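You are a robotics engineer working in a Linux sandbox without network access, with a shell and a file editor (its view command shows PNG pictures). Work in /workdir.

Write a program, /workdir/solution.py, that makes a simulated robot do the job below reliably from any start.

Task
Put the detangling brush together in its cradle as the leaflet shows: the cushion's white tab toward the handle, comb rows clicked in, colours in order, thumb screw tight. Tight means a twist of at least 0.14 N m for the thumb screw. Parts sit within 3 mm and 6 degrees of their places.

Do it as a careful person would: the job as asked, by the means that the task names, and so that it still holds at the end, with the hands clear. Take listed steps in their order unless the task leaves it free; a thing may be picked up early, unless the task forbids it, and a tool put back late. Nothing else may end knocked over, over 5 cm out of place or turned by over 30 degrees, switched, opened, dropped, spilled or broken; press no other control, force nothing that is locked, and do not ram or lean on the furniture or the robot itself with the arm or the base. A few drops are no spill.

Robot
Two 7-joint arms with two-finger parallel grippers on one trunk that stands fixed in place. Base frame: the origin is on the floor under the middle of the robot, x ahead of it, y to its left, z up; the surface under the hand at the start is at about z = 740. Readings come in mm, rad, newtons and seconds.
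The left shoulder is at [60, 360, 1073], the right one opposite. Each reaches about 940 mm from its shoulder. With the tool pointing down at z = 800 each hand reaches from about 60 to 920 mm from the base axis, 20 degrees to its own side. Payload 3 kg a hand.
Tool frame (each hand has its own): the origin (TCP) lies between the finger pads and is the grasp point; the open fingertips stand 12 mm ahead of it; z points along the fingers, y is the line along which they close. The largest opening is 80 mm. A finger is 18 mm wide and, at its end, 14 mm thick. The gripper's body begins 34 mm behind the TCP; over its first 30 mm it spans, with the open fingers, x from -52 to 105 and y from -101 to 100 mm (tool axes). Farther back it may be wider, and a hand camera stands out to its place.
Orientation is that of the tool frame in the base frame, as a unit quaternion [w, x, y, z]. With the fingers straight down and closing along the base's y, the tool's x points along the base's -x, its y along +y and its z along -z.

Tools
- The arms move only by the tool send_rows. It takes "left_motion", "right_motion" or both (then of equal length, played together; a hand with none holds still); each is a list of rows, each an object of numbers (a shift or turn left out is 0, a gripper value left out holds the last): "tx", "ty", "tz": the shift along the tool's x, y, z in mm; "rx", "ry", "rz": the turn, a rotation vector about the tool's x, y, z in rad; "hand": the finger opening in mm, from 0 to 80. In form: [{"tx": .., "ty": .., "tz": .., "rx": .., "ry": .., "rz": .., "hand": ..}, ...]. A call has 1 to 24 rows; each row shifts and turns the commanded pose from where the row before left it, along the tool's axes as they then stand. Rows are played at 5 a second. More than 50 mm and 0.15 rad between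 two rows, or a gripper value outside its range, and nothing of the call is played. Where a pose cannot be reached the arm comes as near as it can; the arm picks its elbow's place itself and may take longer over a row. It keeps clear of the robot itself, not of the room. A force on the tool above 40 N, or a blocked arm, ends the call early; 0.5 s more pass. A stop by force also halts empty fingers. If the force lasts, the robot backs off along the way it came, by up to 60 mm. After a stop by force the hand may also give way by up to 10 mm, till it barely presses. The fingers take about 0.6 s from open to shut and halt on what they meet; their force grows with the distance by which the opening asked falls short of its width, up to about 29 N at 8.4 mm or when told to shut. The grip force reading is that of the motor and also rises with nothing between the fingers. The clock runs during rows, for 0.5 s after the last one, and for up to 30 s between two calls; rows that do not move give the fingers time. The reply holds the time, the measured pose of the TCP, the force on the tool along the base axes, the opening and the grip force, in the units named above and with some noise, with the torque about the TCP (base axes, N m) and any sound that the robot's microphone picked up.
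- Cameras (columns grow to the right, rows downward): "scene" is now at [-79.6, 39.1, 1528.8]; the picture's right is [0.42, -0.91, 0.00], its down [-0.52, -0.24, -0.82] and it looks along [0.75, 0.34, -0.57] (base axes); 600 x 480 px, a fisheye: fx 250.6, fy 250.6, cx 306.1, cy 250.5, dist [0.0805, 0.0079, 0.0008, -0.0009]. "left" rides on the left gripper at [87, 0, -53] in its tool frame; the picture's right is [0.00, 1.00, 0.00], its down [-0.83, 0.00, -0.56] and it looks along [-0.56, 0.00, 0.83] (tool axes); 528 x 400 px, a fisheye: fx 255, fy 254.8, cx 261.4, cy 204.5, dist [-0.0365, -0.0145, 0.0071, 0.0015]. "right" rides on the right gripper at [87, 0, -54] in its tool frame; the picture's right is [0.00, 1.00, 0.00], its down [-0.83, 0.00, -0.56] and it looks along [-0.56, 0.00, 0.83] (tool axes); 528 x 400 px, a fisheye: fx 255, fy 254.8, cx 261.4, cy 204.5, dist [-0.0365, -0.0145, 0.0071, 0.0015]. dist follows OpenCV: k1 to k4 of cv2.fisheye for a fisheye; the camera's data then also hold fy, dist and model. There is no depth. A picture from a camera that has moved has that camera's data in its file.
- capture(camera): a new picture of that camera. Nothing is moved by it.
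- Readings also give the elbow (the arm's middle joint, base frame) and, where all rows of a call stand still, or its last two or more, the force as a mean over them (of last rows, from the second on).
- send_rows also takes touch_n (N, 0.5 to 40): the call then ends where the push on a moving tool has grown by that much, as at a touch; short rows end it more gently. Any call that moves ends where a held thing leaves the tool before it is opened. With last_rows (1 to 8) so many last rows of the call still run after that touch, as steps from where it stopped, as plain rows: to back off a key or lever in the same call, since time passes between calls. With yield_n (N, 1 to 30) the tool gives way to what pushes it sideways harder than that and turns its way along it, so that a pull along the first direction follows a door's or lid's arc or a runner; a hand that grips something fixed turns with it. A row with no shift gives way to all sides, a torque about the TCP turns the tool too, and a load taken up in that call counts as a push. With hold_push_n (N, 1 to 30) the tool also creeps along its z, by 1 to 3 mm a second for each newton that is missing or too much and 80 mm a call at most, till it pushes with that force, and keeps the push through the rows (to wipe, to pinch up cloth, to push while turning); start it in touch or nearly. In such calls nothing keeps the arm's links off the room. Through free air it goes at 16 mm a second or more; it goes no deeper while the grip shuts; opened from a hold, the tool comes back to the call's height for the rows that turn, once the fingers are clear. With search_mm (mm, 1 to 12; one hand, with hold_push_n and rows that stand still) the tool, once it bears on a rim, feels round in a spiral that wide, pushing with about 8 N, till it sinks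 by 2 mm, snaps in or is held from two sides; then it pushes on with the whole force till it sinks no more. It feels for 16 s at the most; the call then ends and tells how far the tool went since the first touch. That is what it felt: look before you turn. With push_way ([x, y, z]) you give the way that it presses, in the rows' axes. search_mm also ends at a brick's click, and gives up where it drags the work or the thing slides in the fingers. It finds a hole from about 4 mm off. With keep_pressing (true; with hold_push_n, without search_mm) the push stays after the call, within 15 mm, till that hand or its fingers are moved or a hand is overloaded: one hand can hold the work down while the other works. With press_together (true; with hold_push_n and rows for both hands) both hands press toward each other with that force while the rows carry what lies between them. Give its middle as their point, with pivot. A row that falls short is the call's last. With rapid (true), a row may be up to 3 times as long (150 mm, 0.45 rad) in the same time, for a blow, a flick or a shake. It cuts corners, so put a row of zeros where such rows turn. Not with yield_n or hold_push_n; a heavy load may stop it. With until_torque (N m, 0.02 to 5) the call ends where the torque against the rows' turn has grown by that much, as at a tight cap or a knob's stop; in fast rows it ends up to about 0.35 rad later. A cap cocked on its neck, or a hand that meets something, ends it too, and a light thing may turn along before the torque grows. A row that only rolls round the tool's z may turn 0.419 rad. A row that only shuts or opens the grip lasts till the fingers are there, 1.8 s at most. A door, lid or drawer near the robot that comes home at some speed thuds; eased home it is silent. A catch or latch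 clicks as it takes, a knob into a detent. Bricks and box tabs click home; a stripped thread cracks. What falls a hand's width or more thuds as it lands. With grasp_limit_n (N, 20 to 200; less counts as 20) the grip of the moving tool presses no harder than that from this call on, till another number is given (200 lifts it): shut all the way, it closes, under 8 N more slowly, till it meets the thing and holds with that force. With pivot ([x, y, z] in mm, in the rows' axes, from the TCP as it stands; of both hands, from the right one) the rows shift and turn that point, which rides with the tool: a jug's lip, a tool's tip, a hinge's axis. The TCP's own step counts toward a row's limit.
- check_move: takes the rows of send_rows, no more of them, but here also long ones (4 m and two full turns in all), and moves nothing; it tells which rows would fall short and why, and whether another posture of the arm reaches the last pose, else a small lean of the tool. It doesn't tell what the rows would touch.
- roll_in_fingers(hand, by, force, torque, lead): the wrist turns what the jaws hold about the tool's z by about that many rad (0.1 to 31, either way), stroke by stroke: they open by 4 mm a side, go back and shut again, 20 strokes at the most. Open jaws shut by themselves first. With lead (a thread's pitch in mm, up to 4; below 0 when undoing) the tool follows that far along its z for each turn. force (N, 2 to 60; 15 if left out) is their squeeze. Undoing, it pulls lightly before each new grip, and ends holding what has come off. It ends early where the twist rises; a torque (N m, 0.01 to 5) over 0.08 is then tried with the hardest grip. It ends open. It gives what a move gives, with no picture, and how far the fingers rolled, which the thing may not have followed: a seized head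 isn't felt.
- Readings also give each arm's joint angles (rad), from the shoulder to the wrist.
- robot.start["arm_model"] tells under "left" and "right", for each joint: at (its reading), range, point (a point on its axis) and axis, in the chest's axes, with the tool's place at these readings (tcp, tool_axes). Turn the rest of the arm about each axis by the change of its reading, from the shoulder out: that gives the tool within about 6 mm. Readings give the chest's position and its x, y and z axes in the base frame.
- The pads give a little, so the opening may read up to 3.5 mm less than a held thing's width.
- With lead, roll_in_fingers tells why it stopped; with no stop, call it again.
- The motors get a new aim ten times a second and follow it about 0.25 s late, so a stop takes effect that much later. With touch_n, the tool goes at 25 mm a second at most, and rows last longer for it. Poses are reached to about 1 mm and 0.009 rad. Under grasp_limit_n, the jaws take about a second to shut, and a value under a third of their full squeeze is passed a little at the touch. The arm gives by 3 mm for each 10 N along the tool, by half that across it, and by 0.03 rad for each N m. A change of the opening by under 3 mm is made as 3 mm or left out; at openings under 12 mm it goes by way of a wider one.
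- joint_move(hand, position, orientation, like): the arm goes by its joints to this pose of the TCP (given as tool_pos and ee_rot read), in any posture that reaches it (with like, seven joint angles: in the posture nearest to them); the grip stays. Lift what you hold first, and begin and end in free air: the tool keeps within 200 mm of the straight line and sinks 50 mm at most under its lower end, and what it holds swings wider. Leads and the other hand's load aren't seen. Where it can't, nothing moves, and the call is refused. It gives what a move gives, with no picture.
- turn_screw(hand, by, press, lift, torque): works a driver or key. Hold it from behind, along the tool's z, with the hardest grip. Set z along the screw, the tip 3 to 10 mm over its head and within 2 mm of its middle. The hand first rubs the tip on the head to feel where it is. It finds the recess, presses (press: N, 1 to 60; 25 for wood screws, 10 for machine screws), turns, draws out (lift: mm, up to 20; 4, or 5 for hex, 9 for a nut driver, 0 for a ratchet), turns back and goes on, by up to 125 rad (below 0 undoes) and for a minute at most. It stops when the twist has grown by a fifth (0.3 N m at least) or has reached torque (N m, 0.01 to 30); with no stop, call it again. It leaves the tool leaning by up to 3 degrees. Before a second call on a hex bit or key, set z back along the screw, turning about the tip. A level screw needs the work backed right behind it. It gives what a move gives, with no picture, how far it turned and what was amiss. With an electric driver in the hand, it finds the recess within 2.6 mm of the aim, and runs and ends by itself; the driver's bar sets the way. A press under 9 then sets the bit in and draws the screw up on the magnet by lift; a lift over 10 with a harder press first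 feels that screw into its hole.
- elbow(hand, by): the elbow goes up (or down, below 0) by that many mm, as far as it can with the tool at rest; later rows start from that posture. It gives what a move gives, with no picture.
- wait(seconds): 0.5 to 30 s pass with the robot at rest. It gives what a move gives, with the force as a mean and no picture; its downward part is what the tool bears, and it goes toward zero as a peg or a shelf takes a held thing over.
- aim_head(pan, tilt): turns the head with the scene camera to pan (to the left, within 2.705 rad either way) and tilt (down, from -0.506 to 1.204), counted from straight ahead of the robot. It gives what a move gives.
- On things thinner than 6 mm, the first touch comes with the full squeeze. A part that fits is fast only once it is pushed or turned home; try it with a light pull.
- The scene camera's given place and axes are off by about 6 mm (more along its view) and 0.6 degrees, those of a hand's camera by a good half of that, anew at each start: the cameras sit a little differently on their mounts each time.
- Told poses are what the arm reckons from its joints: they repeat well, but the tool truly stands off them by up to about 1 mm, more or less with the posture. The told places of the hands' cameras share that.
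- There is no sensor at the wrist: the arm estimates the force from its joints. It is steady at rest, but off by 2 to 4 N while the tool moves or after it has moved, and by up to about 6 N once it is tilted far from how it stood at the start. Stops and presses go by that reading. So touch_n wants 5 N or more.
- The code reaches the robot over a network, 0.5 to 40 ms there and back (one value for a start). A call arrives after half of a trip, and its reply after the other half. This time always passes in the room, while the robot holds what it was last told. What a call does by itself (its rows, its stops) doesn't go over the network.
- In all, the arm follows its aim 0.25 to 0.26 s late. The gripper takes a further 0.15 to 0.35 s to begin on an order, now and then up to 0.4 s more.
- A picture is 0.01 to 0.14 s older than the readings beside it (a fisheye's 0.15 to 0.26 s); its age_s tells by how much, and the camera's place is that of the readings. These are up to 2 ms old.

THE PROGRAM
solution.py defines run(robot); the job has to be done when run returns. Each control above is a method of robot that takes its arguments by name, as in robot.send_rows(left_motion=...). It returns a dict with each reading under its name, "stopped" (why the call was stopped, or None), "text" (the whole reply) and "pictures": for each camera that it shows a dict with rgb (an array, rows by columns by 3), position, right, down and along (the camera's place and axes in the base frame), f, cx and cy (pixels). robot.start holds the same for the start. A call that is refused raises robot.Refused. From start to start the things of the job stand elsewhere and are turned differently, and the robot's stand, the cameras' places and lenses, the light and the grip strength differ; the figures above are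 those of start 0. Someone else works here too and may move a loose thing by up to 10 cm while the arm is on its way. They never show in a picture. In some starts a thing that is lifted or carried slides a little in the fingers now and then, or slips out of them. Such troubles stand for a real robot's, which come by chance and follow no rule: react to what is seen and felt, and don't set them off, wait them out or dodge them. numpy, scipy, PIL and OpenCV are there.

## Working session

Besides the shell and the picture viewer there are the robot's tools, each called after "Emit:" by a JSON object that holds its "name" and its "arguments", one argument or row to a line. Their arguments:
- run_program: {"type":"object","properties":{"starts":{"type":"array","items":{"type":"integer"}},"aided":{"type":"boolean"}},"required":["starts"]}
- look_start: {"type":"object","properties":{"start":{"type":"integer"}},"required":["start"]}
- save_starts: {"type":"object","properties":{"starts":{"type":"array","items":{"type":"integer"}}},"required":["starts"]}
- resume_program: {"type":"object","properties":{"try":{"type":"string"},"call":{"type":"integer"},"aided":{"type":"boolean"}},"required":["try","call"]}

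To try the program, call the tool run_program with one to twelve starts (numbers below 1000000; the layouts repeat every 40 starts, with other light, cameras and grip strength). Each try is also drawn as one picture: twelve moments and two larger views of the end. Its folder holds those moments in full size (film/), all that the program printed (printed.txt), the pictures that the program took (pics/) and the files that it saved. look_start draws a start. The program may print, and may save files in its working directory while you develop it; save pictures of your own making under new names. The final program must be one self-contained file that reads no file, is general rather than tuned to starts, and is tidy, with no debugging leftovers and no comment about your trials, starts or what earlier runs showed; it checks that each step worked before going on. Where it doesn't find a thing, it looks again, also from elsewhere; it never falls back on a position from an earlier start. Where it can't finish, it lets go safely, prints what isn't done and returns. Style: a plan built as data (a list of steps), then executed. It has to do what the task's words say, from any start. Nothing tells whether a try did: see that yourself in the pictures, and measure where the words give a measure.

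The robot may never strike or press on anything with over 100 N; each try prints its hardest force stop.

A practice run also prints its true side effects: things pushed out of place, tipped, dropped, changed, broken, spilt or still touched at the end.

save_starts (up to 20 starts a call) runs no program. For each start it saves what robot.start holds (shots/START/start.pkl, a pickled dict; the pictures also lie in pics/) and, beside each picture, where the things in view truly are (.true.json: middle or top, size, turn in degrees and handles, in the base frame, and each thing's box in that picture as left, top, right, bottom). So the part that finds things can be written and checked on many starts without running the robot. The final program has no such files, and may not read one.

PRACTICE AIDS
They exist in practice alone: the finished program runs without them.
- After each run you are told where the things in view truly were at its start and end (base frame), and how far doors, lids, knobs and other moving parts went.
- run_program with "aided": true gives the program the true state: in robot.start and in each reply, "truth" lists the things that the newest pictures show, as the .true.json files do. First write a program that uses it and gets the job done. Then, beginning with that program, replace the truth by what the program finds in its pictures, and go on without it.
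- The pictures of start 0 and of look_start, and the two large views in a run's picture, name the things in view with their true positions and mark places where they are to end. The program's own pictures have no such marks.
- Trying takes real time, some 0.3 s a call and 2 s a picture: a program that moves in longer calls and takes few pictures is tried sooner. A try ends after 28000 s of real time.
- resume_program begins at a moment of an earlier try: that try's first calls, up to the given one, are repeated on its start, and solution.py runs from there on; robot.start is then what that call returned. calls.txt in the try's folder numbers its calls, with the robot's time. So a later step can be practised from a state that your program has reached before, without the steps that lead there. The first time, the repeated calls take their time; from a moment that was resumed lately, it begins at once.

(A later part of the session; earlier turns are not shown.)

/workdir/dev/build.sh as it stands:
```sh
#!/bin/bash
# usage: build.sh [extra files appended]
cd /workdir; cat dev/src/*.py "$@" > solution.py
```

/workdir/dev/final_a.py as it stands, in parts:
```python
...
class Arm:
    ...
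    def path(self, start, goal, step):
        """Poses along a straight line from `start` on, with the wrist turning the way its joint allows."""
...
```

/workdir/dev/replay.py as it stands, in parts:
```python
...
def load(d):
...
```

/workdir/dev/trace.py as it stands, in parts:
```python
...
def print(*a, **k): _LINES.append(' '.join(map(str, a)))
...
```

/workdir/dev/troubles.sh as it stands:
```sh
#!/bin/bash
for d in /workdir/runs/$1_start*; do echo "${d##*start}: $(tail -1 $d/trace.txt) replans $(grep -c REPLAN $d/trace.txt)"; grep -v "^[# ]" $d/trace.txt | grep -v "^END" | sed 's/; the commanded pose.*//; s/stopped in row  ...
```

View /workdir/runs/030_start103/film.png

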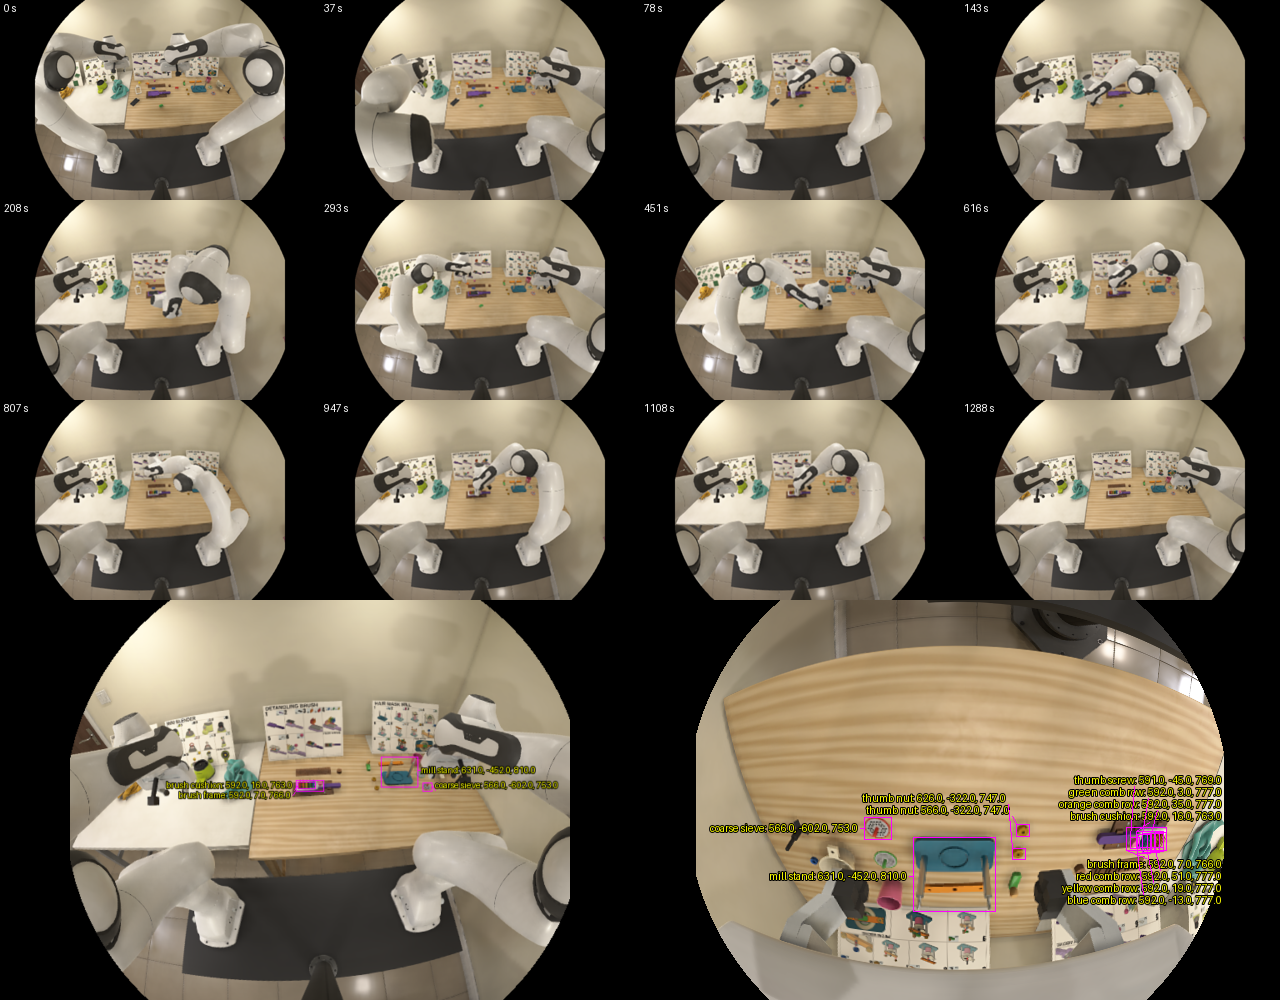

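```bash
cd /workdir; cat > dev/ends.py <<'E'
import glob,sys,os,cv2,numpy as np
ims=[]
for d in sorted(glob.glob(f'/workdir/runs/{sys.argv[1]}_start*')):
    f=max(glob.glob(d+'/pics/*.png'),key=lambda f:int(os.path.basename(f).split('_')[0]))
    im=cv2.imread(f)[90:290,150:380]; im=cv2.resize(im,None,fx=1.6,fy=1.6,interpolation=cv2.INTER_CUBIC)
    cv2.putText(im,d.split('start')[-1],(4,18),0,0.6,(255,255,255),2); ims.append(im)
while len(ims)%4: ims.append(ims[0]*0)
cv2.imwrite('/workdir/pics/ends.png',np.vstack([np.hstack(ims[i:i+4]) for i in range(0,len(ims),4)]))
E
./py dev/ends.py 030
```

```text
(no output)
```

View /workdir/pics/ends.png

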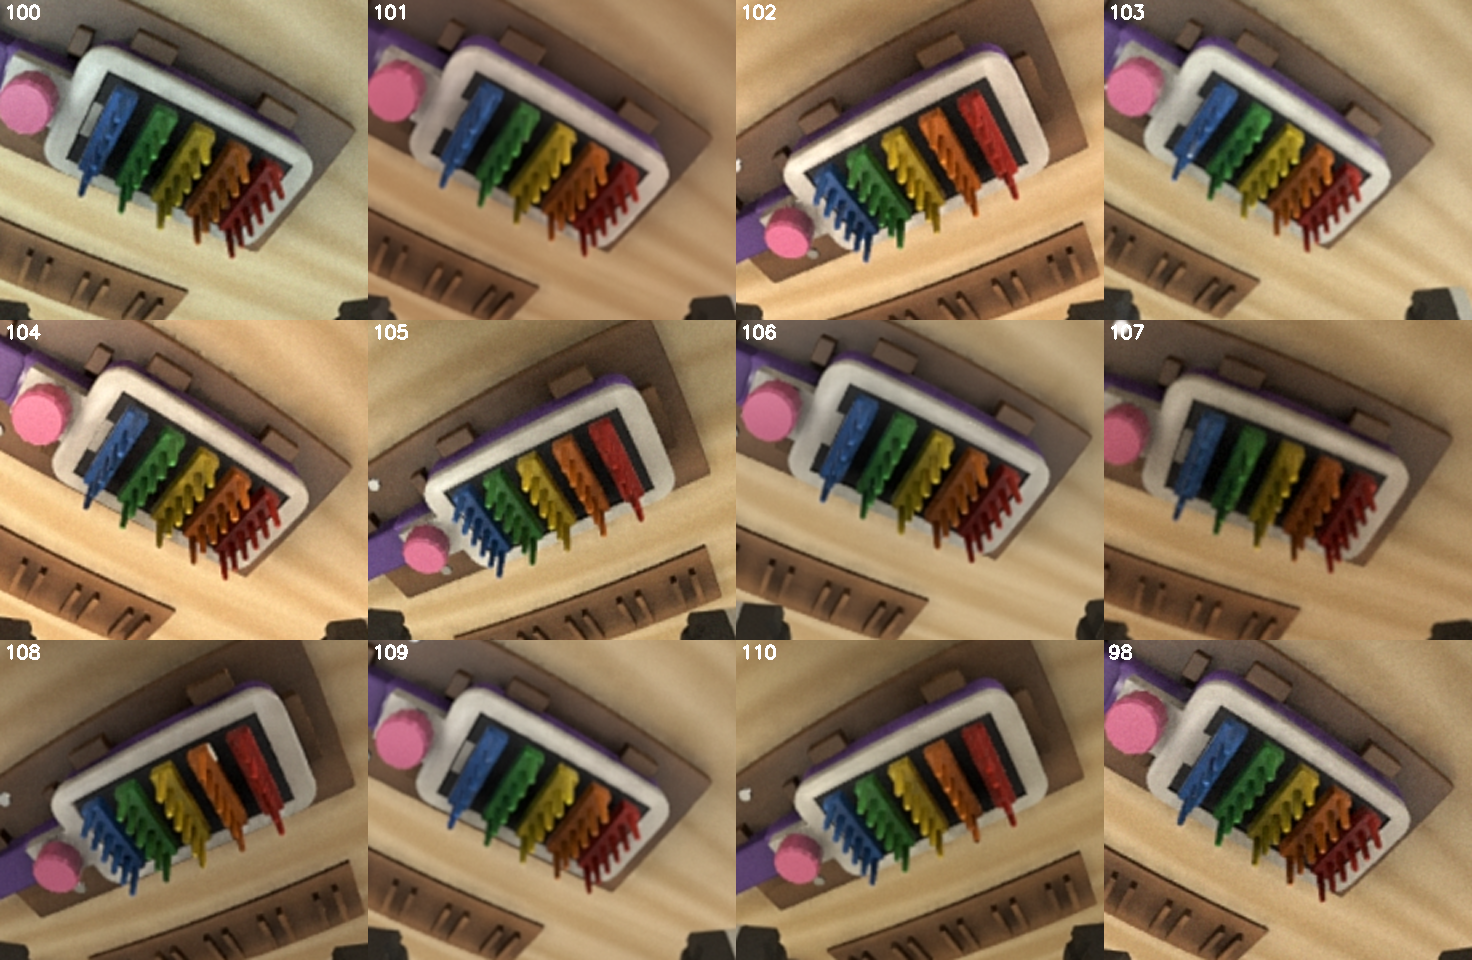

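```bash
cd /workdir; dev/build.sh dev/trace.py
```

```text
(no output)
```

Emit:
{"name": "run_program", "arguments": {
  "starts": [103,110,112,113,114,115,116,117,118,119,120,121],
  "aided": true
}}

```text
start 103: the program ran to its end; ended at 1336 s after 634 calls; force stops 0; side effects: none; picture: runs/031_start103/film.png
truly, at the start (base frame, mm): brush cushion middle [513.0, 195.0, 746.0], turned -40.0 degrees; brush frame middle [673.0, 176.0, 744.0], turned 12.0 degrees; red comb row middle [659.0, -222.0, 744.0], turned -4.0 degrees; orange comb row middle [747.0, 82.0, 747.0], turned 0.0 degrees; yellow comb row middle [776.0, 163.0, 744.0], turned 103.0 degrees; green comb row middle [446.0, -46.0, 744.0], turned 23.0 degrees; blue comb row middle [679.0, 18.0, 745.0], turned 177.0 degrees; thumb screw middle [788.0, 0.0, 751.0], turned -6.0 degrees; hair towel middle [701.0, 389.0, 761.0], its own corners [[778.0, 465.0, 743.0], [710.0, 408.0, 743.0], [563.0, 443.0, 778.0], [666.0, 267.0, 746.0]], 28% lying open; brush back middle [591.0, -38.0, 755.0], turned -90.0 degrees; thumb nut middle [566.0, -322.0, 747.0], turned -90.0 degrees; thumb nut middle [626.0, -322.0, 747.0], turned -90.0 degrees; crank middle [723.0, -313.0, 759.0], turned -5.0 degrees; mini blender base middle [739.0, 597.0, 782.0], turned -90.0 degrees; mill stand middle [631.0, -452.0, 810.0], turned -90.0 degrees; leaflet middle [918.0, 20.0, 873.0], turned -89.0 degrees
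truly, at the end (base frame, mm): brush cushion middle [592.0, 16.0, 763.0], turned -90.0 degrees; brush frame middle [592.0, 6.0, 766.0], turned -91.0 degrees; red comb row middle [592.0, 50.0, 777.0], turned -91.0 degrees; orange comb row middle [592.0, 34.0, 777.0], turned -91.0 degrees; yellow comb row middle [592.0, 18.0, 777.0], turned -91.0 degrees; green comb row middle [592.0, 2.0, 777.0], turned -91.0 degrees; blue comb row middle [592.0, -14.0, 777.0], turned -91.0 degrees; thumb screw middle [591.0, -46.0, 769.0], turned -133.0 degrees; thumb nut middle [566.0, -322.0, 747.0], turned -90.0 degrees; coarse sieve middle [566.0, -602.0, 753.0], turned -90.0 degrees; mill stand middle [631.0, -452.0, 810.0], turned -90.0 degrees; thumb nut middle [626.0, -322.0, 747.0], turned -90.0 degrees
TIGHT 0 troubles

start 110: the program ran to its end; ended at 1476 s after 737 calls; force stops 0; side effects: none; picture: runs/031_start110/film.png
truly, at the start (base frame, mm): brush cushion middle [484.0, 56.0, 746.0], turned -90.0 degrees; brush frame middle [576.0, 247.0, 744.0], turned 15.0 degrees; red comb row middle [702.0, 136.0, 745.0], turned 115.0 degrees; orange comb row middle [780.0, 88.0, 744.0], turned 110.0 degrees; yellow comb row middle [733.0, 272.0, 744.0], turned -23.0 degrees; green comb row middle [733.0, -148.0, 744.0], turned -19.0 degrees; blue comb row middle [592.0, -158.0, 744.0], turned -5.0 degrees; thumb screw middle [662.0, 13.0, 751.0], turned 27.0 degrees; thumb nut middle [626.0, -272.0, 747.0], turned -90.0 degrees; crank middle [723.0, -263.0, 759.0], turned -5.0 degrees; thumb nut middle [566.0, -272.0, 747.0], turned -90.0 degrees; mill stand middle [631.0, -402.0, 810.0], turned -90.0 degrees; hair towel middle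 [701.0, 439.0, 761.0], its own corners [[778.0, 515.0, 743.0], [710.0, 458.0, 743.0], [563.0, 493.0, 778.0], [666.0, 317.0, 746.0]], 28% lying open; bridge bar middle [746.0, -402.0, 745.0], turned -87.0 degrees; brush back middle [591.0, 12.0, 755.0], turned -90.0 degrees; catch cup middle [746.0, -552.0, 769.0], turned -90.0 degrees
truly, at the end (base frame, mm): brush cushion middle [591.0, 65.0, 763.0], turned -90.0 degrees; brush frame middle [591.0, 55.0, 766.0], turned -91.0 degrees; red comb row middle [591.0, 99.0, 777.0], turned -90.0 degrees; orange comb row middle [591.0, 83.0, 777.0], turned -91.0 degrees; yellow comb row middle [591.0, 67.0, 777.0], turned -90.0 degrees; green comb row middle [591.0, 51.0, 777.0], turned -89.0 degrees; blue comb row middle [591.0, 35.0, 777.0], turned -91.0 degrees; thumb screw middle [591.0, 4.0, 769.0], turned -137.0 degrees; coarse sieve middle [566.0, -552.0, 753.0], turned -90.0 degrees; mill stand middle [631.0, -402.0, 810.0], turned -90.0 degrees; thumb nut middle [566.0, -272.0, 747.0], turned -90.0 degrees; fine sieve middle [656.0, -552.0, 753.0], turned -90.0 degrees; thumb nut middle [626.0, -272.0, 747.0], turned -90.0 degrees
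TIGHT 2 troubles

start 112: the program ran to its end; ended at 1589 s after 786 calls; force stops 0; side effects: none; picture: runs/031_start112/film.png
truly, at the start (base frame, mm): brush cushion middle [666.0, 62.0, 746.0], turned 172.0 degrees; brush frame middle [806.0, 5.0, 744.0], turned 105.0 degrees; red comb row middle [722.0, -411.0, 744.0], turned -94.0 degrees; orange comb row middle [709.0, -224.0, 744.0], turned -23.0 degrees; yellow comb row middle [556.0, -33.0, 744.0], turned -156.0 degrees; green comb row middle [646.0, -43.0, 747.0], turned 106.0 degrees; blue comb row middle [798.0, -106.0, 747.0], turned 0.0 degrees; thumb screw middle [776.0, -335.0, 751.0], turned -61.0 degrees; thumb nut middle [616.0, -472.0, 747.0], turned -90.0 degrees; hair towel middle [752.0, 239.0, 761.0], its own corners [[828.0, 315.0, 743.0], [760.0, 258.0, 743.0], [613.0, 293.0, 778.0], [716.0, 117.0, 746.0]], 28% lying open; thumb nut middle [676.0, -472.0, 747.0], turned -90.0 degrees; brush back middle [641.0, -188.0, 755.0], turned -90.0 degrees; crank middle [773.0, -463.0, 759.0], turned -5.0 degrees; mill stand middle [681.0, -602.0, 810.0], turned -90.0 degrees
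truly, at the end (base frame, mm): brush cushion middle [641.0, -135.0, 763.0], turned -90.0 degrees; brush frame middle [641.0, -145.0, 766.0], turned -90.0 degrees; red comb row middle [641.0, -100.0, 777.0], turned -90.0 degrees; orange comb row middle [641.0, -116.0, 777.0], turned -90.0 degrees; yellow comb row middle [641.0, -132.0, 777.0], turned -90.0 degrees; green comb row middle [641.0, -148.0, 777.0], turned -90.0 degrees; blue comb row middle [641.0, -164.0, 777.0], turned -89.0 degrees; thumb screw middle [641.0, -196.0, 769.0], turned -102.0 degrees; thumb nut middle [616.0, -472.0, 747.0], turned -90.0 degrees; thumb nut middle [676.0, -472.0, 747.0], turned -90.0 degrees
TIGHT 4 troubles

start 113: the program ran to its end; ended at 1354 s after 658 calls; force stops 0; side effects: none; picture: runs/031_start113/film.png
truly, at the start (base frame, mm): brush cushion middle [509.0, -102.0, 746.0], turned 59.0 degrees; brush frame middle [803.0, 11.0, 744.0], turned 105.0 degrees; red comb row middle [567.0, 1.0, 744.0], turned 57.0 degrees; orange comb row middle [657.0, -385.0, 744.0], turned 19.0 degrees; yellow comb row middle [819.0, -199.0, 744.0], turned 178.0 degrees; green comb row middle [712.0, 40.0, 744.0], turned -122.0 degrees; blue comb row middle [740.0, -373.0, 744.0], turned -64.0 degrees; thumb screw middle [712.0, -313.0, 751.0], turned -108.0 degrees; thumb nut middle [616.0, -472.0, 747.0], turned -90.0 degrees; thumb nut middle [676.0, -472.0, 747.0], turned -90.0 degrees; mill stand middle [681.0, -602.0, 810.0], turned -90.0 degrees; crank middle [773.0, -463.0, 759.0], turned -5.0 degrees; brush back middle [641.0, -188.0, 755.0], turned -90.0 degrees; coarse sieve middle [616.0, -752.0, 753.0], turned -90.0 degrees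; bridge bar middle [796.0, -602.0, 745.0], turned -87.0 degrees; hair towel middle [752.0, 239.0, 761.0], its own corners [[828.0, 315.0, 743.0], [760.0, 258.0, 743.0], [613.0, 293.0, 778.0], [716.0, 117.0, 746.0]], 28% lying open
truly, at the end (base frame, mm): brush cushion middle [642.0, -134.0, 763.0], turned -90.0 degrees; brush frame middle [642.0, -144.0, 766.0], turned -91.0 degrees; red comb row middle [642.0, -100.0, 777.0], turned -90.0 degrees; orange comb row middle [642.0, -116.0, 777.0], turned -90.0 degrees; yellow comb row middle [642.0, -132.0, 777.0], turned -90.0 degrees; green comb row middle [642.0, -148.0, 777.0], turned -91.0 degrees; blue comb row middle [642.0, -164.0, 777.0], turned -91.0 degrees; thumb screw middle [641.0, -195.0, 769.0], turned -125.0 degrees; thumb nut middle [616.0, -472.0, 747.0], turned -90.0 degrees; thumb nut middle [676.0, -472.0, 747.0], turned -90.0 degrees
TIGHT 2 troubles

start 114: the program ran to its end; ended at 1327 s after 642 calls; force stops 0; side effects: none; picture: runs/031_start114/film.png
truly, at the start (base frame, mm): brush cushion middle [550.0, 178.0, 746.0], turned 162.0 degrees; brush frame middle [729.0, 135.0, 744.0], turned -13.0 degrees; red comb row middle [644.0, 218.0, 744.0], turned -23.0 degrees; orange comb row middle [697.0, -271.0, 744.0], turned 161.0 degrees; yellow comb row middle [816.0, -165.0, 744.0], turned 164.0 degrees; green comb row middle [716.0, 9.0, 744.0], turned -91.0 degrees; blue comb row middle [556.0, -29.0, 744.0], turned 117.0 degrees; thumb screw middle [717.0, -192.0, 751.0], turned -65.0 degrees; thumb nut middle [616.0, -322.0, 747.0], turned -90.0 degrees; thumb nut middle [676.0, -322.0, 747.0], turned -90.0 degrees; hair towel middle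 [751.0, 389.0, 761.0], its own corners [[828.0, 465.0, 743.0], [760.0, 408.0, 743.0], [613.0, 443.0, 778.0], [716.0, 267.0, 746.0]], 28% lying open; brush back middle [641.0, -38.0, 755.0], turned -90.0 degrees; mill stand middle [681.0, -452.0, 810.0], turned -90.0 degrees; crank middle [773.0, -313.0, 759.0], turned -5.0 degrees; bridge bar middle [796.0, -452.0, 745.0], turned -87.0 degrees
truly, at the end (base frame, mm): brush cushion middle [641.0, 17.0, 763.0], turned -91.0 degrees; brush frame middle [641.0, 7.0, 766.0], turned -91.0 degrees; red comb row middle [642.0, 51.0, 777.0], turned -90.0 degrees; orange comb row middle [641.0, 35.0, 777.0], turned -91.0 degrees; yellow comb row middle [641.0, 19.0, 777.0], turned -92.0 degrees; green comb row middle [641.0, 3.0, 777.0], turned -90.0 degrees; blue comb row middle [641.0, -13.0, 777.0], turned -90.0 degrees; thumb screw middle [641.0, -45.0, 769.0], turned -134.0 degrees; thumb nut middle [616.0, -322.0, 747.0], turned -90.0 degrees; coarse sieve middle [616.0, -602.0, 753.0], turned -90.0 degrees; mill stand middle [681.0, -452.0, 810.0], turned -90.0 degrees
TIGHT 0 troubles

start 115: the program ran to its end; ended at 1333 s after 633 calls; force stops 0; side effects: none; picture: runs/031_start115/film.png
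truly, at the start (base frame, mm): brush cushion middle [613.0, 184.0, 746.0], turned 87.0 degrees; brush frame middle [795.0, 170.0, 744.0], turned -145.0 degrees; red comb row middle [838.0, -164.0, 744.0], turned -124.0 degrees; orange comb row middle [837.0, -84.0, 744.0], turned -57.0 degrees; yellow comb row middle [687.0, 205.0, 744.0], turned 112.0 degrees; green comb row middle [802.0, 4.0, 745.0], turned -5.0 degrees; blue comb row middle [540.0, 116.0, 744.0], turned 50.0 degrees; thumb screw middle [622.0, -199.0, 751.0], turned 0.0 degrees; thumb nut middle [616.0, -322.0, 747.0], turned -90.0 degrees; thumb nut middle [676.0, -322.0, 747.0], turned -90.0 degrees; brush back middle [641.0, -38.0, 755.0], turned -90.0 degrees; crank middle [773.0, -313.0, 759.0], turned -5.0 degrees; hair towel middle [751.0, 389.0, 761.0], its own corners [[828.0, 465.0, 743.0], [760.0, 408.0, 743.0], [613.0, 443.0, 778.0], [716.0, 267.0, 746.0]], 28% lying open; mill stand middle [681.0, -452.0, 810.0], turned -90.0 degrees; bridge bar middle [796.0, -452.0, 745.0], turned -87.0 degrees; leaflet middle [983.0, 18.0, 873.0], turned -90.0 degrees
truly, at the end (base frame, mm): brush cushion middle [641.0, 16.0, 763.0], turned -90.0 degrees; brush frame middle [641.0, 6.0, 766.0], turned -90.0 degrees; red comb row middle [641.0, 50.0, 777.0], turned -90.0 degrees; orange comb row middle [641.0, 34.0, 777.0], turned -89.0 degrees; yellow comb row middle [641.0, 18.0, 777.0], turned -90.0 degrees; green comb row middle [641.0, 2.0, 777.0], turned -90.0 degrees; blue comb row middle [641.0, -14.0, 777.0], turned -91.0 degrees; thumb screw middle [641.0, -45.0, 769.0], turned -105.0 degrees; thumb nut middle [616.0, -322.0, 747.0], turned -90.0 degrees; coarse sieve middle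 [616.0, -602.0, 753.0], turned -90.0 degrees; mill stand middle [681.0, -452.0, 810.0], turned -90.0 degrees
TIGHT 0 troubles

start 116: the program ran to its end; ended at 1343 s after 639 calls; force stops 0; side effects: none; picture: runs/031_start116/film.png
truly, at the start (base frame, mm): brush cushion middle [440.0, 215.0, 746.0], turned -86.0 degrees; brush frame middle [729.0, 225.0, 744.0], turned 0.0 degrees; red comb row middle [708.0, 160.0, 744.0], turned 83.0 degrees; orange comb row middle [573.0, 225.0, 744.0], turned 173.0 degrees; yellow comb row middle [790.0, -160.0, 744.0], turned -166.0 degrees; green comb row middle [634.0, 227.0, 744.0], turned -132.0 degrees; blue comb row middle [778.0, 111.0, 744.0], turned -73.0 degrees; thumb screw middle [693.0, 26.0, 755.0], turned 71.0 degrees; hair towel middle [701.0, 439.0, 761.0], its own corners [[778.0, 515.0, 743.0], [710.0, 458.0, 743.0], [563.0, 493.0, 778.0], [666.0, 317.0, 746.0]], 28% lying open; thumb nut middle [566.0, -272.0, 747.0], turned -90.0 degrees; thumb nut middle [626.0, -272.0, 747.0], turned -90.0 degrees; crank middle [723.0, -263.0, 759.0], turned -5.0 degrees; mill stand middle [631.0, -402.0, 810.0], turned -90.0 degrees; brush back middle [591.0, 12.0, 755.0], turned -90.0 degrees; bridge bar middle [746.0, -402.0, 745.0], turned -87.0 degrees
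truly, at the end (base frame, mm): brush cushion middle [591.0, 66.0, 763.0], turned -90.0 degrees; brush frame middle [591.0, 56.0, 766.0], turned -91.0 degrees; red comb row middle [591.0, 100.0, 777.0], turned -90.0 degrees; orange comb row middle [591.0, 84.0, 777.0], turned -91.0 degrees; yellow comb row middle [591.0, 68.0, 777.0], turned -91.0 degrees; green comb row middle [591.0, 52.0, 777.0], turned -91.0 degrees; blue comb row middle [591.0, 36.0, 777.0], turned -90.0 degrees; thumb screw middle [591.0, 5.0, 769.0], turned -101.0 degrees; coarse sieve middle [566.0, -552.0, 753.0], turned -90.0 degrees; mill stand middle [631.0, -402.0, 810.0], turned -90.0 degrees; thumb nut middle [566.0, -272.0, 747.0], turned -90.0 degrees; fine sieve middle [656.0, -552.0, 753.0], turned -90.0 degrees; thumb nut middle [626.0, -272.0, 747.0], turned -90.0 degrees
TIGHT 0 troubles

start 117: the program ran to its end; ended at 1301 s after 638 calls; force stops 0; side effects: none; picture: runs/031_start117/film.png
truly, at the start (base frame, mm): brush cushion middle [631.0, 69.0, 746.0], turned -52.0 degrees; brush frame middle [755.0, 78.0, 744.0], turned 122.0 degrees; red comb row middle [405.0, 78.0, 744.0], turned 135.0 degrees; orange comb row middle [782.0, -102.0, 744.0], turned 24.0 degrees; yellow comb row middle [725.0, -236.0, 744.0], turned -132.0 degrees; green comb row middle [644.0, -296.0, 744.0], turned 60.0 degrees; blue comb row middle [753.0, -312.0, 744.0], turned -154.0 degrees; thumb screw middle [747.0, -176.0, 751.0], turned 171.0 degrees; thumb nut middle [566.0, -422.0, 747.0], turned -90.0 degrees; hair towel middle [702.0, 289.0, 761.0], its own corners [[778.0, 365.0, 743.0], [710.0, 308.0, 743.0], [563.0, 343.0, 778.0], [666.0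, 167.0, 746.0]], 28% lying open; thumb nut middle [626.0, -422.0, 747.0], turned -90.0 degrees; mill stand middle [631.0, -552.0, 810.0], turned -90.0 degrees; crank middle [723.0, -413.0, 759.0], turned -5.0 degrees; brush back middle [591.0, -138.0, 755.0], turned -90.0 degrees; leaflet middle [933.0, -82.0, 873.0], turned -90.0 degrees; bridge bar middle [746.0, -552.0, 745.0], turned -87.0 degrees
truly, at the end (base frame, mm): brush cushion middle [592.0, -84.0, 763.0], turned -90.0 degrees; brush frame middle [592.0, -94.0, 766.0], turned -90.0 degrees; red comb row middle [592.0, -49.0, 777.0], turned -91.0 degrees; orange comb row middle [592.0, -65.0, 777.0], turned -90.0 degrees; yellow comb row middle [592.0, -81.0, 777.0], turned -91.0 degrees; green comb row middle [592.0, -97.0, 777.0], turned -90.0 degrees; blue comb row middle [592.0, -113.0, 777.0], turned -91.0 degrees; thumb screw middle [591.0, -145.0, 769.0], turned -123.0 degrees; thumb nut middle [566.0, -422.0, 747.0], turned -90.0 degrees; thumb nut middle [626.0, -422.0, 747.0], turned -90.0 degrees; mill stand middle [631.0, -552.0, 810.0], turned -90.0 degrees
TIGHT 1 troubles

start 118: the program ran to its end; ended at 1381 s after 665 calls; force stops 0; side effects: none; picture: runs/031_start118/film.png
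truly, at the start (base frame, mm): brush cushion middle [585.0, 131.0, 746.0], turned 130.0 degrees; brush frame middle [716.0, 155.0, 744.0], turned 1.0 degrees; red comb row middle [752.0, -130.0, 745.0], turned -15.0 degrees; orange comb row middle [588.0, -243.0, 744.0], turned 49.0 degrees; yellow comb row middle [770.0, 53.0, 744.0], turned -9.0 degrees; green comb row middle [463.0, 48.0, 744.0], turned -164.0 degrees; blue comb row middle [808.0, 120.0, 744.0], turned -10.0 degrees; thumb screw middle [763.0, -200.0, 751.0], turned 140.0 degrees; hair towel middle [701.0, 339.0, 761.0], its own corners [[778.0, 415.0, 743.0], [710.0, 358.0, 743.0], [563.0, 393.0, 778.0], [666.0, 217.0, 746.0]], 28% lying open; thumb nut middle [566.0, -372.0, 747.0], turned -90.0 degrees; thumb nut middle [626.0, -372.0, 747.0], turned -90.0 degrees; brush back middle [591.0, -88.0, 755.0], turned -90.0 degrees; crank middle [723.0, -363.0, 759.0], turned -5.0 degrees; mill stand middle [631.0, -502.0, 810.0], turned -90.0 degrees
truly, at the end (base frame, mm): brush cushion middle [591.0, -34.0, 763.0], turned -91.0 degrees; brush frame middle [591.0, -45.0, 766.0], turned -91.0 degrees; red comb row middle [591.0, 0.0, 777.0], turned -91.0 degrees; orange comb row middle [591.0, -16.0, 777.0], turned -91.0 degrees; yellow comb row middle [591.0, -32.0, 777.0], turned -91.0 degrees; green comb row middle [591.0, -48.0, 777.0], turned -91.0 degrees; blue comb row middle [591.0, -64.0, 777.0], turned -91.0 degrees; thumb screw middle [591.0, -95.0, 769.0], turned -125.0 degrees; thumb nut middle [566.0, -372.0, 747.0], turned -90.0 degrees; mill stand middle [631.0, -502.0, 810.0], turned -90.0 degrees; thumb nut middle [626.0, -372.0, 747.0], turned -90.0 degrees; coarse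 sieve middle [566.0, -652.0, 753.0], turned -90.0 degrees
TIGHT 0 troubles

start 119: the program ran to its end; ended at 1325 s after 622 calls; force stops 0; side effects: none; picture: runs/031_start119/film.png
truly, at the start (base frame, mm): brush cushion middle [636.0, 184.0, 746.0], turned 88.0 degrees; brush frame middle [772.0, 143.0, 744.0], turned 5.0 degrees; red comb row middle [584.0, -8.0, 747.0], turned 162.0 degrees; orange comb row middle [830.0, -30.0, 744.0], turned 65.0 degrees; yellow comb row middle [778.0, 147.0, 744.0], turned 95.0 degrees; green comb row middle [438.0, 38.0, 744.0], turned -99.0 degrees; blue comb row middle [743.0, 220.0, 744.0], turned 35.0 degrees; thumb screw middle [814.0, -191.0, 751.0], turned -109.0 degrees; thumb nut middle [616.0, -322.0, 747.0], turned -90.0 degrees; brush back middle [641.0, -38.0, 755.0], turned -90.0 degrees; thumb nut middle [676.0, -322.0, 747.0], turned -90.0 degrees; hair towel middle [751.0, 389.0, 761.0], its own corners [[828.0, 465.0, 743.0], [760.0, 408.0, 743.0], [613.0, 443.0, 778.0], [716.0, 267.0, 746.0]], 28% lying open; crank middle [773.0, -313.0, 759.0], turned -5.0 degrees; mill stand middle [681.0, -452.0, 810.0], turned -90.0 degrees
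truly, at the end (base frame, mm): brush cushion middle [642.0, 17.0, 763.0], turned -90.0 degrees; brush frame middle [643.0, 7.0, 766.0], turned -90.0 degrees; red comb row middle [642.0, 51.0, 777.0], turned -89.0 degrees; orange comb row middle [642.0, 35.0, 777.0], turned -90.0 degrees; yellow comb row middle [642.0, 19.0, 777.0], turned -90.0 degrees; green comb row middle [642.0, 3.0, 777.0], turned -90.0 degrees; blue comb row middle [642.0, -13.0, 777.0], turned -91.0 degrees; thumb screw middle [642.0, -45.0, 769.0], turned -154.0 degrees; thumb nut middle [616.0, -322.0, 747.0], turned -90.0 degrees; coarse sieve middle [616.0, -602.0, 753.0], turned -90.0 degrees; mill stand middle [681.0, -452.0, 810.0], turned -90.0 degrees
TIGHT 0 troubles

start 120: the program ran to its end; ended at 1325 s after 642 calls; force stops 0; side effects: none; picture: runs/031_start120/film.png
truly, at the start (base frame, mm): brush cushion middle [453.0, 118.0, 746.0], turned -83.0 degrees; brush frame middle [675.0, 88.0, 744.0], turned -16.0 degrees; red comb row middle [778.0, -87.0, 744.0], turned -62.0 degrees; orange comb row middle [764.0, 174.0, 744.0], turned -84.0 degrees; yellow comb row middle [664.0, 177.0, 744.0], turned 69.0 degrees; green comb row middle [755.0, -263.0, 744.0], turned -103.0 degrees; blue comb row middle [663.0, -33.0, 744.0], turned -61.0 degrees; thumb screw middle [767.0, -190.0, 751.0], turned -171.0 degrees; brush back middle [591.0, -88.0, 755.0], turned -90.0 degrees; thumb nut middle [566.0, -372.0, 747.0], turned -90.0 degrees; thumb nut middle [626.0, -372.0, 747.0], turned -90.0 degrees; hair towel middle [702.0, 339.0, 761.0], its own corners [[778.0, 415.0, 743.0], [710.0, 358.0, 743.0], [563.0, 393.0, 778.0], [666.0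, 216.0, 746.0]], 28% lying open; crank middle [723.0, -364.0, 759.0], turned -5.0 degrees; mill stand middle [631.0, -502.0, 810.0], turned -90.0 degrees; leaflet middle [932.0, -12.0, 873.0], turned -90.0 degrees; mini blender base middle [739.0, 547.0, 782.0], turned -90.0 degrees
truly, at the end (base frame, mm): brush cushion middle [592.0, -34.0, 763.0], turned -90.0 degrees; brush frame middle [592.0, -44.0, 766.0], turned -90.0 degrees; red comb row middle [592.0, 0.0, 777.0], turned -90.0 degrees; orange comb row middle [592.0, -16.0, 777.0], turned -91.0 degrees; yellow comb row middle [592.0, -32.0, 777.0], turned -89.0 degrees; green comb row middle [592.0, -48.0, 777.0], turned -91.0 degrees; blue comb row middle [592.0, -64.0, 777.0], turned -91.0 degrees; thumb screw middle [591.0, -95.0, 769.0], turned -109.0 degrees; thumb nut middle [566.0, -372.0, 747.0], turned -90.0 degrees; mill stand middle [631.0, -502.0, 810.0], turned -90.0 degrees; thumb nut middle [626.0, -372.0, 747.0], turned -90.0 degrees; coarse sieve middle [566.0, -652.0, 753.0], turned -90.0 degrees
TIGHT 0 troubles

start 121: the program ran to its end; ended at 1471 s after 712 calls; force stops 0; side effects: none; picture: runs/031_start121/film.png
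truly, at the start (base frame, mm): brush cushion middle [576.0, -7.0, 746.0], turned -156.0 degrees; brush frame middle [798.0, 57.0, 744.0], turned 168.0 degrees; red comb row middle [721.0, -270.0, 745.0], turned -82.0 degrees; orange comb row middle [840.0, -385.0, 744.0], turned -100.0 degrees; yellow comb row middle [683.0, -11.0, 744.0], turned -141.0 degrees; green comb row middle [682.0, 66.0, 744.0], turned 122.0 degrees; blue comb row middle [604.0, -346.0, 744.0], turned -91.0 degrees; thumb screw middle [712.0, -117.0, 754.0], turned -157.0 degrees; brush back middle [641.0, -188.0, 755.0], turned -90.0 degrees; thumb nut middle [616.0, -472.0, 747.0], turned -90.0 degrees; thumb nut middle [676.0, -472.0, 747.0], turned -90.0 degrees; hair towel middle [752.0, 239.0, 761.0], its own corners [[828.0, 315.0, 743.0], [760.0, 258.0, 743.0], [613.0, 293.0, 778.0], [716.0, 117.0, 746.0]], 28% lying open; crank middle [773.0, -463.0, 759.0], turned -5.0 degrees; mill stand middle [681.0, -602.0, 810.0], turned -90.0 degrees
truly, at the end (base frame, mm): brush cushion middle [641.0, -135.0, 763.0], turned -90.0 degrees; brush frame middle [640.0, -145.0, 766.0], turned -90.0 degrees; red comb row middle [641.0, -101.0, 777.0], turned -90.0 degrees; orange comb row middle [641.0, -117.0, 777.0], turned -90.0 degrees; yellow comb row middle [641.0, -133.0, 777.0], turned -91.0 degrees; green comb row middle [641.0, -149.0, 777.0], turned -90.0 degrees; blue comb row middle [640.0, -165.0, 777.0], turned -90.0 degrees; thumb screw middle [641.0, -196.0, 769.0], turned 8.0 degrees; thumb nut middle [616.0, -472.0, 747.0], turned -90.0 degrees; thumb nut middle [676.0, -472.0, 747.0], turned -90.0 degrees
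TIGHT 2 troubles
```

```bash
cd /workdir; dev/troubles.sh 031 | grep -v "The brush is"; grep -n 'heard: pop\|crack\|BUG' runs/031*/trace.txt | cut -c1-200; grep -n -B5 -A3 'fell short' runs/031*/trace.txt | cut -c1-260; cat > /tmp/peak.py <<'E'
import pickle,glob,numpy as np
for d in sorted(glob.glob('runs/0[23][0-9]_start*')):
    if not ('026'<=d[5:8]<='031'): continue
    try: L=pickle.load(open(d+'/log.pkl','rb'))
    except Exception: continue
    for n,(name,a,r) in enumerate(L):
        if r.get('stopped') and ('40' in r['stopped'] or 'above' in r['stopped'] or 'block' in r['stopped'] or 'limit' in r['stopped']):
            print(d,n,name,{k:v for k,v in a.items() if 'motion' not in k},r['stopped'][:150])
E
./py /tmp/peak.py
```

```text
103: END calls 634 t 1336 cpu 188 replans 2
110: END calls 737 t 1476 cpu 178 replans 2
   1 click the orange comb row in: the hand fell short of its pose
   1 click the yellow comb row in: the hand fell short of its pose
112: END calls 786 t 1589 cpu 222 replans 4
   1 put the cushion in, tab toward the handle: the cushion is not seen in its place
   3 put the cushion in, tab toward the handle: the cushion did not go home
113: END calls 658 t 1354 cpu 187 replans 1
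   1 click the red comb row in: the right arm was stopped: the held thing left the tool
   1 lay the frame on: the left arm was stopped: the held thing left the tool
114: END calls 642 t 1326 cpu 176 replans 2
115: END calls 633 t 1333 cpu 171 replans 0
116: END calls 639 t 1343 cpu 162 replans 0
117: END calls 638 t 1300 cpu 178 replans 0
   1 lay the frame on: the left arm was stopped: the held thing left the tool
118: END calls 665 t 1381 cpu 175 replans 3
119: END calls 622 t 1325 cpu 178 replans 1
120: END calls 642 t 1324 cpu 164 replans 0
121: END calls 712 t 1471 cpu 216 replans 4
   1 put the cushion in, tab toward the handle: the cushion is not seen in its place
   1 click the green comb row in: the green row has slid in the fingers
runs/031_start110/trace.txt-35-#196 t366 approach tip right w36.5 m5.0 lean 51 orange row [400.5 -60.8 744.8] r0/0  err [-0.5  0.2  0.8] ttilt 90
runs/031_start110/trace.txt-36-   #209 pick -> op 36.1
runs/031_start110/trace.txt-37-      #214 send_rows {'touch_n': 6.0} [400.9, -71.9, 758.3] F [1.1, -1.2, -0.6] op 36.1 ['stopped in row 13 (right hand): TOUCH']
runs/031_start110/trace.txt-38-#216 t406 approach fit right w36.5 m5.0 lean 0 orange row [400.5 -60.8 757. ] r1/0  err [-0.5  1.2 -0. ] ttilt 0
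runs/031_start110/trace.txt-39-   #228 pick -> op 35.9
runs/031_start110/trace.txt:40:click the orange comb row in: the hand fell short of its pose
runs/031_start110/trace.txt-41-#243 t442 lay_back op 35.9 held True
runs/031_start110/trace.txt-42-#256 t462 approach fit right w36.5 m5.0 lean 0 orange row [400.5 -60.8 757. ] r1/0  err [ 0.5  0.2 -0. ] ttilt 0
runs/031_start110/trace.txt-43-   #264 pick -> op 35.9
--
runs/031_start110/trace.txt-51-   #301 pick -> op 36.1
runs/031_start110/trace.txt-52-#307 t554 approach tip right w36.5 m5.0 lean 51 yellow row [400.9 -60.7 744.8] r0/0  err [-0.1 -0.7  0.8] ttilt 90
runs/031_start110/trace.txt-53-   #318 pick -> op 36.1
runs/031_start110/trace.txt-54-#325 t584 approach fit right w36.5 m5.0 lean 0 yellow row [400.9 -60.7 757. ] r1/0  err [-0.1  1.3 -0. ] ttilt 0
runs/031_start110/trace.txt-55-   #337 pick -> op 35.9
runs/031_start110/trace.txt:56:click the yellow comb row in: the hand fell short of its pose
runs/031_start110/trace.txt-57-#351 t621 lay_back op 35.9 held True
runs/031_start110/trace.txt-58-#364 t641 approach fit right w36.5 m5.0 lean 0 yellow row [400.9 -60.7 757. ] r1/0  err [ 0.9  0.3 -0. ] ttilt 0
runs/031_start110/trace.txt-59-   #372 pick -> op 35.9
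```

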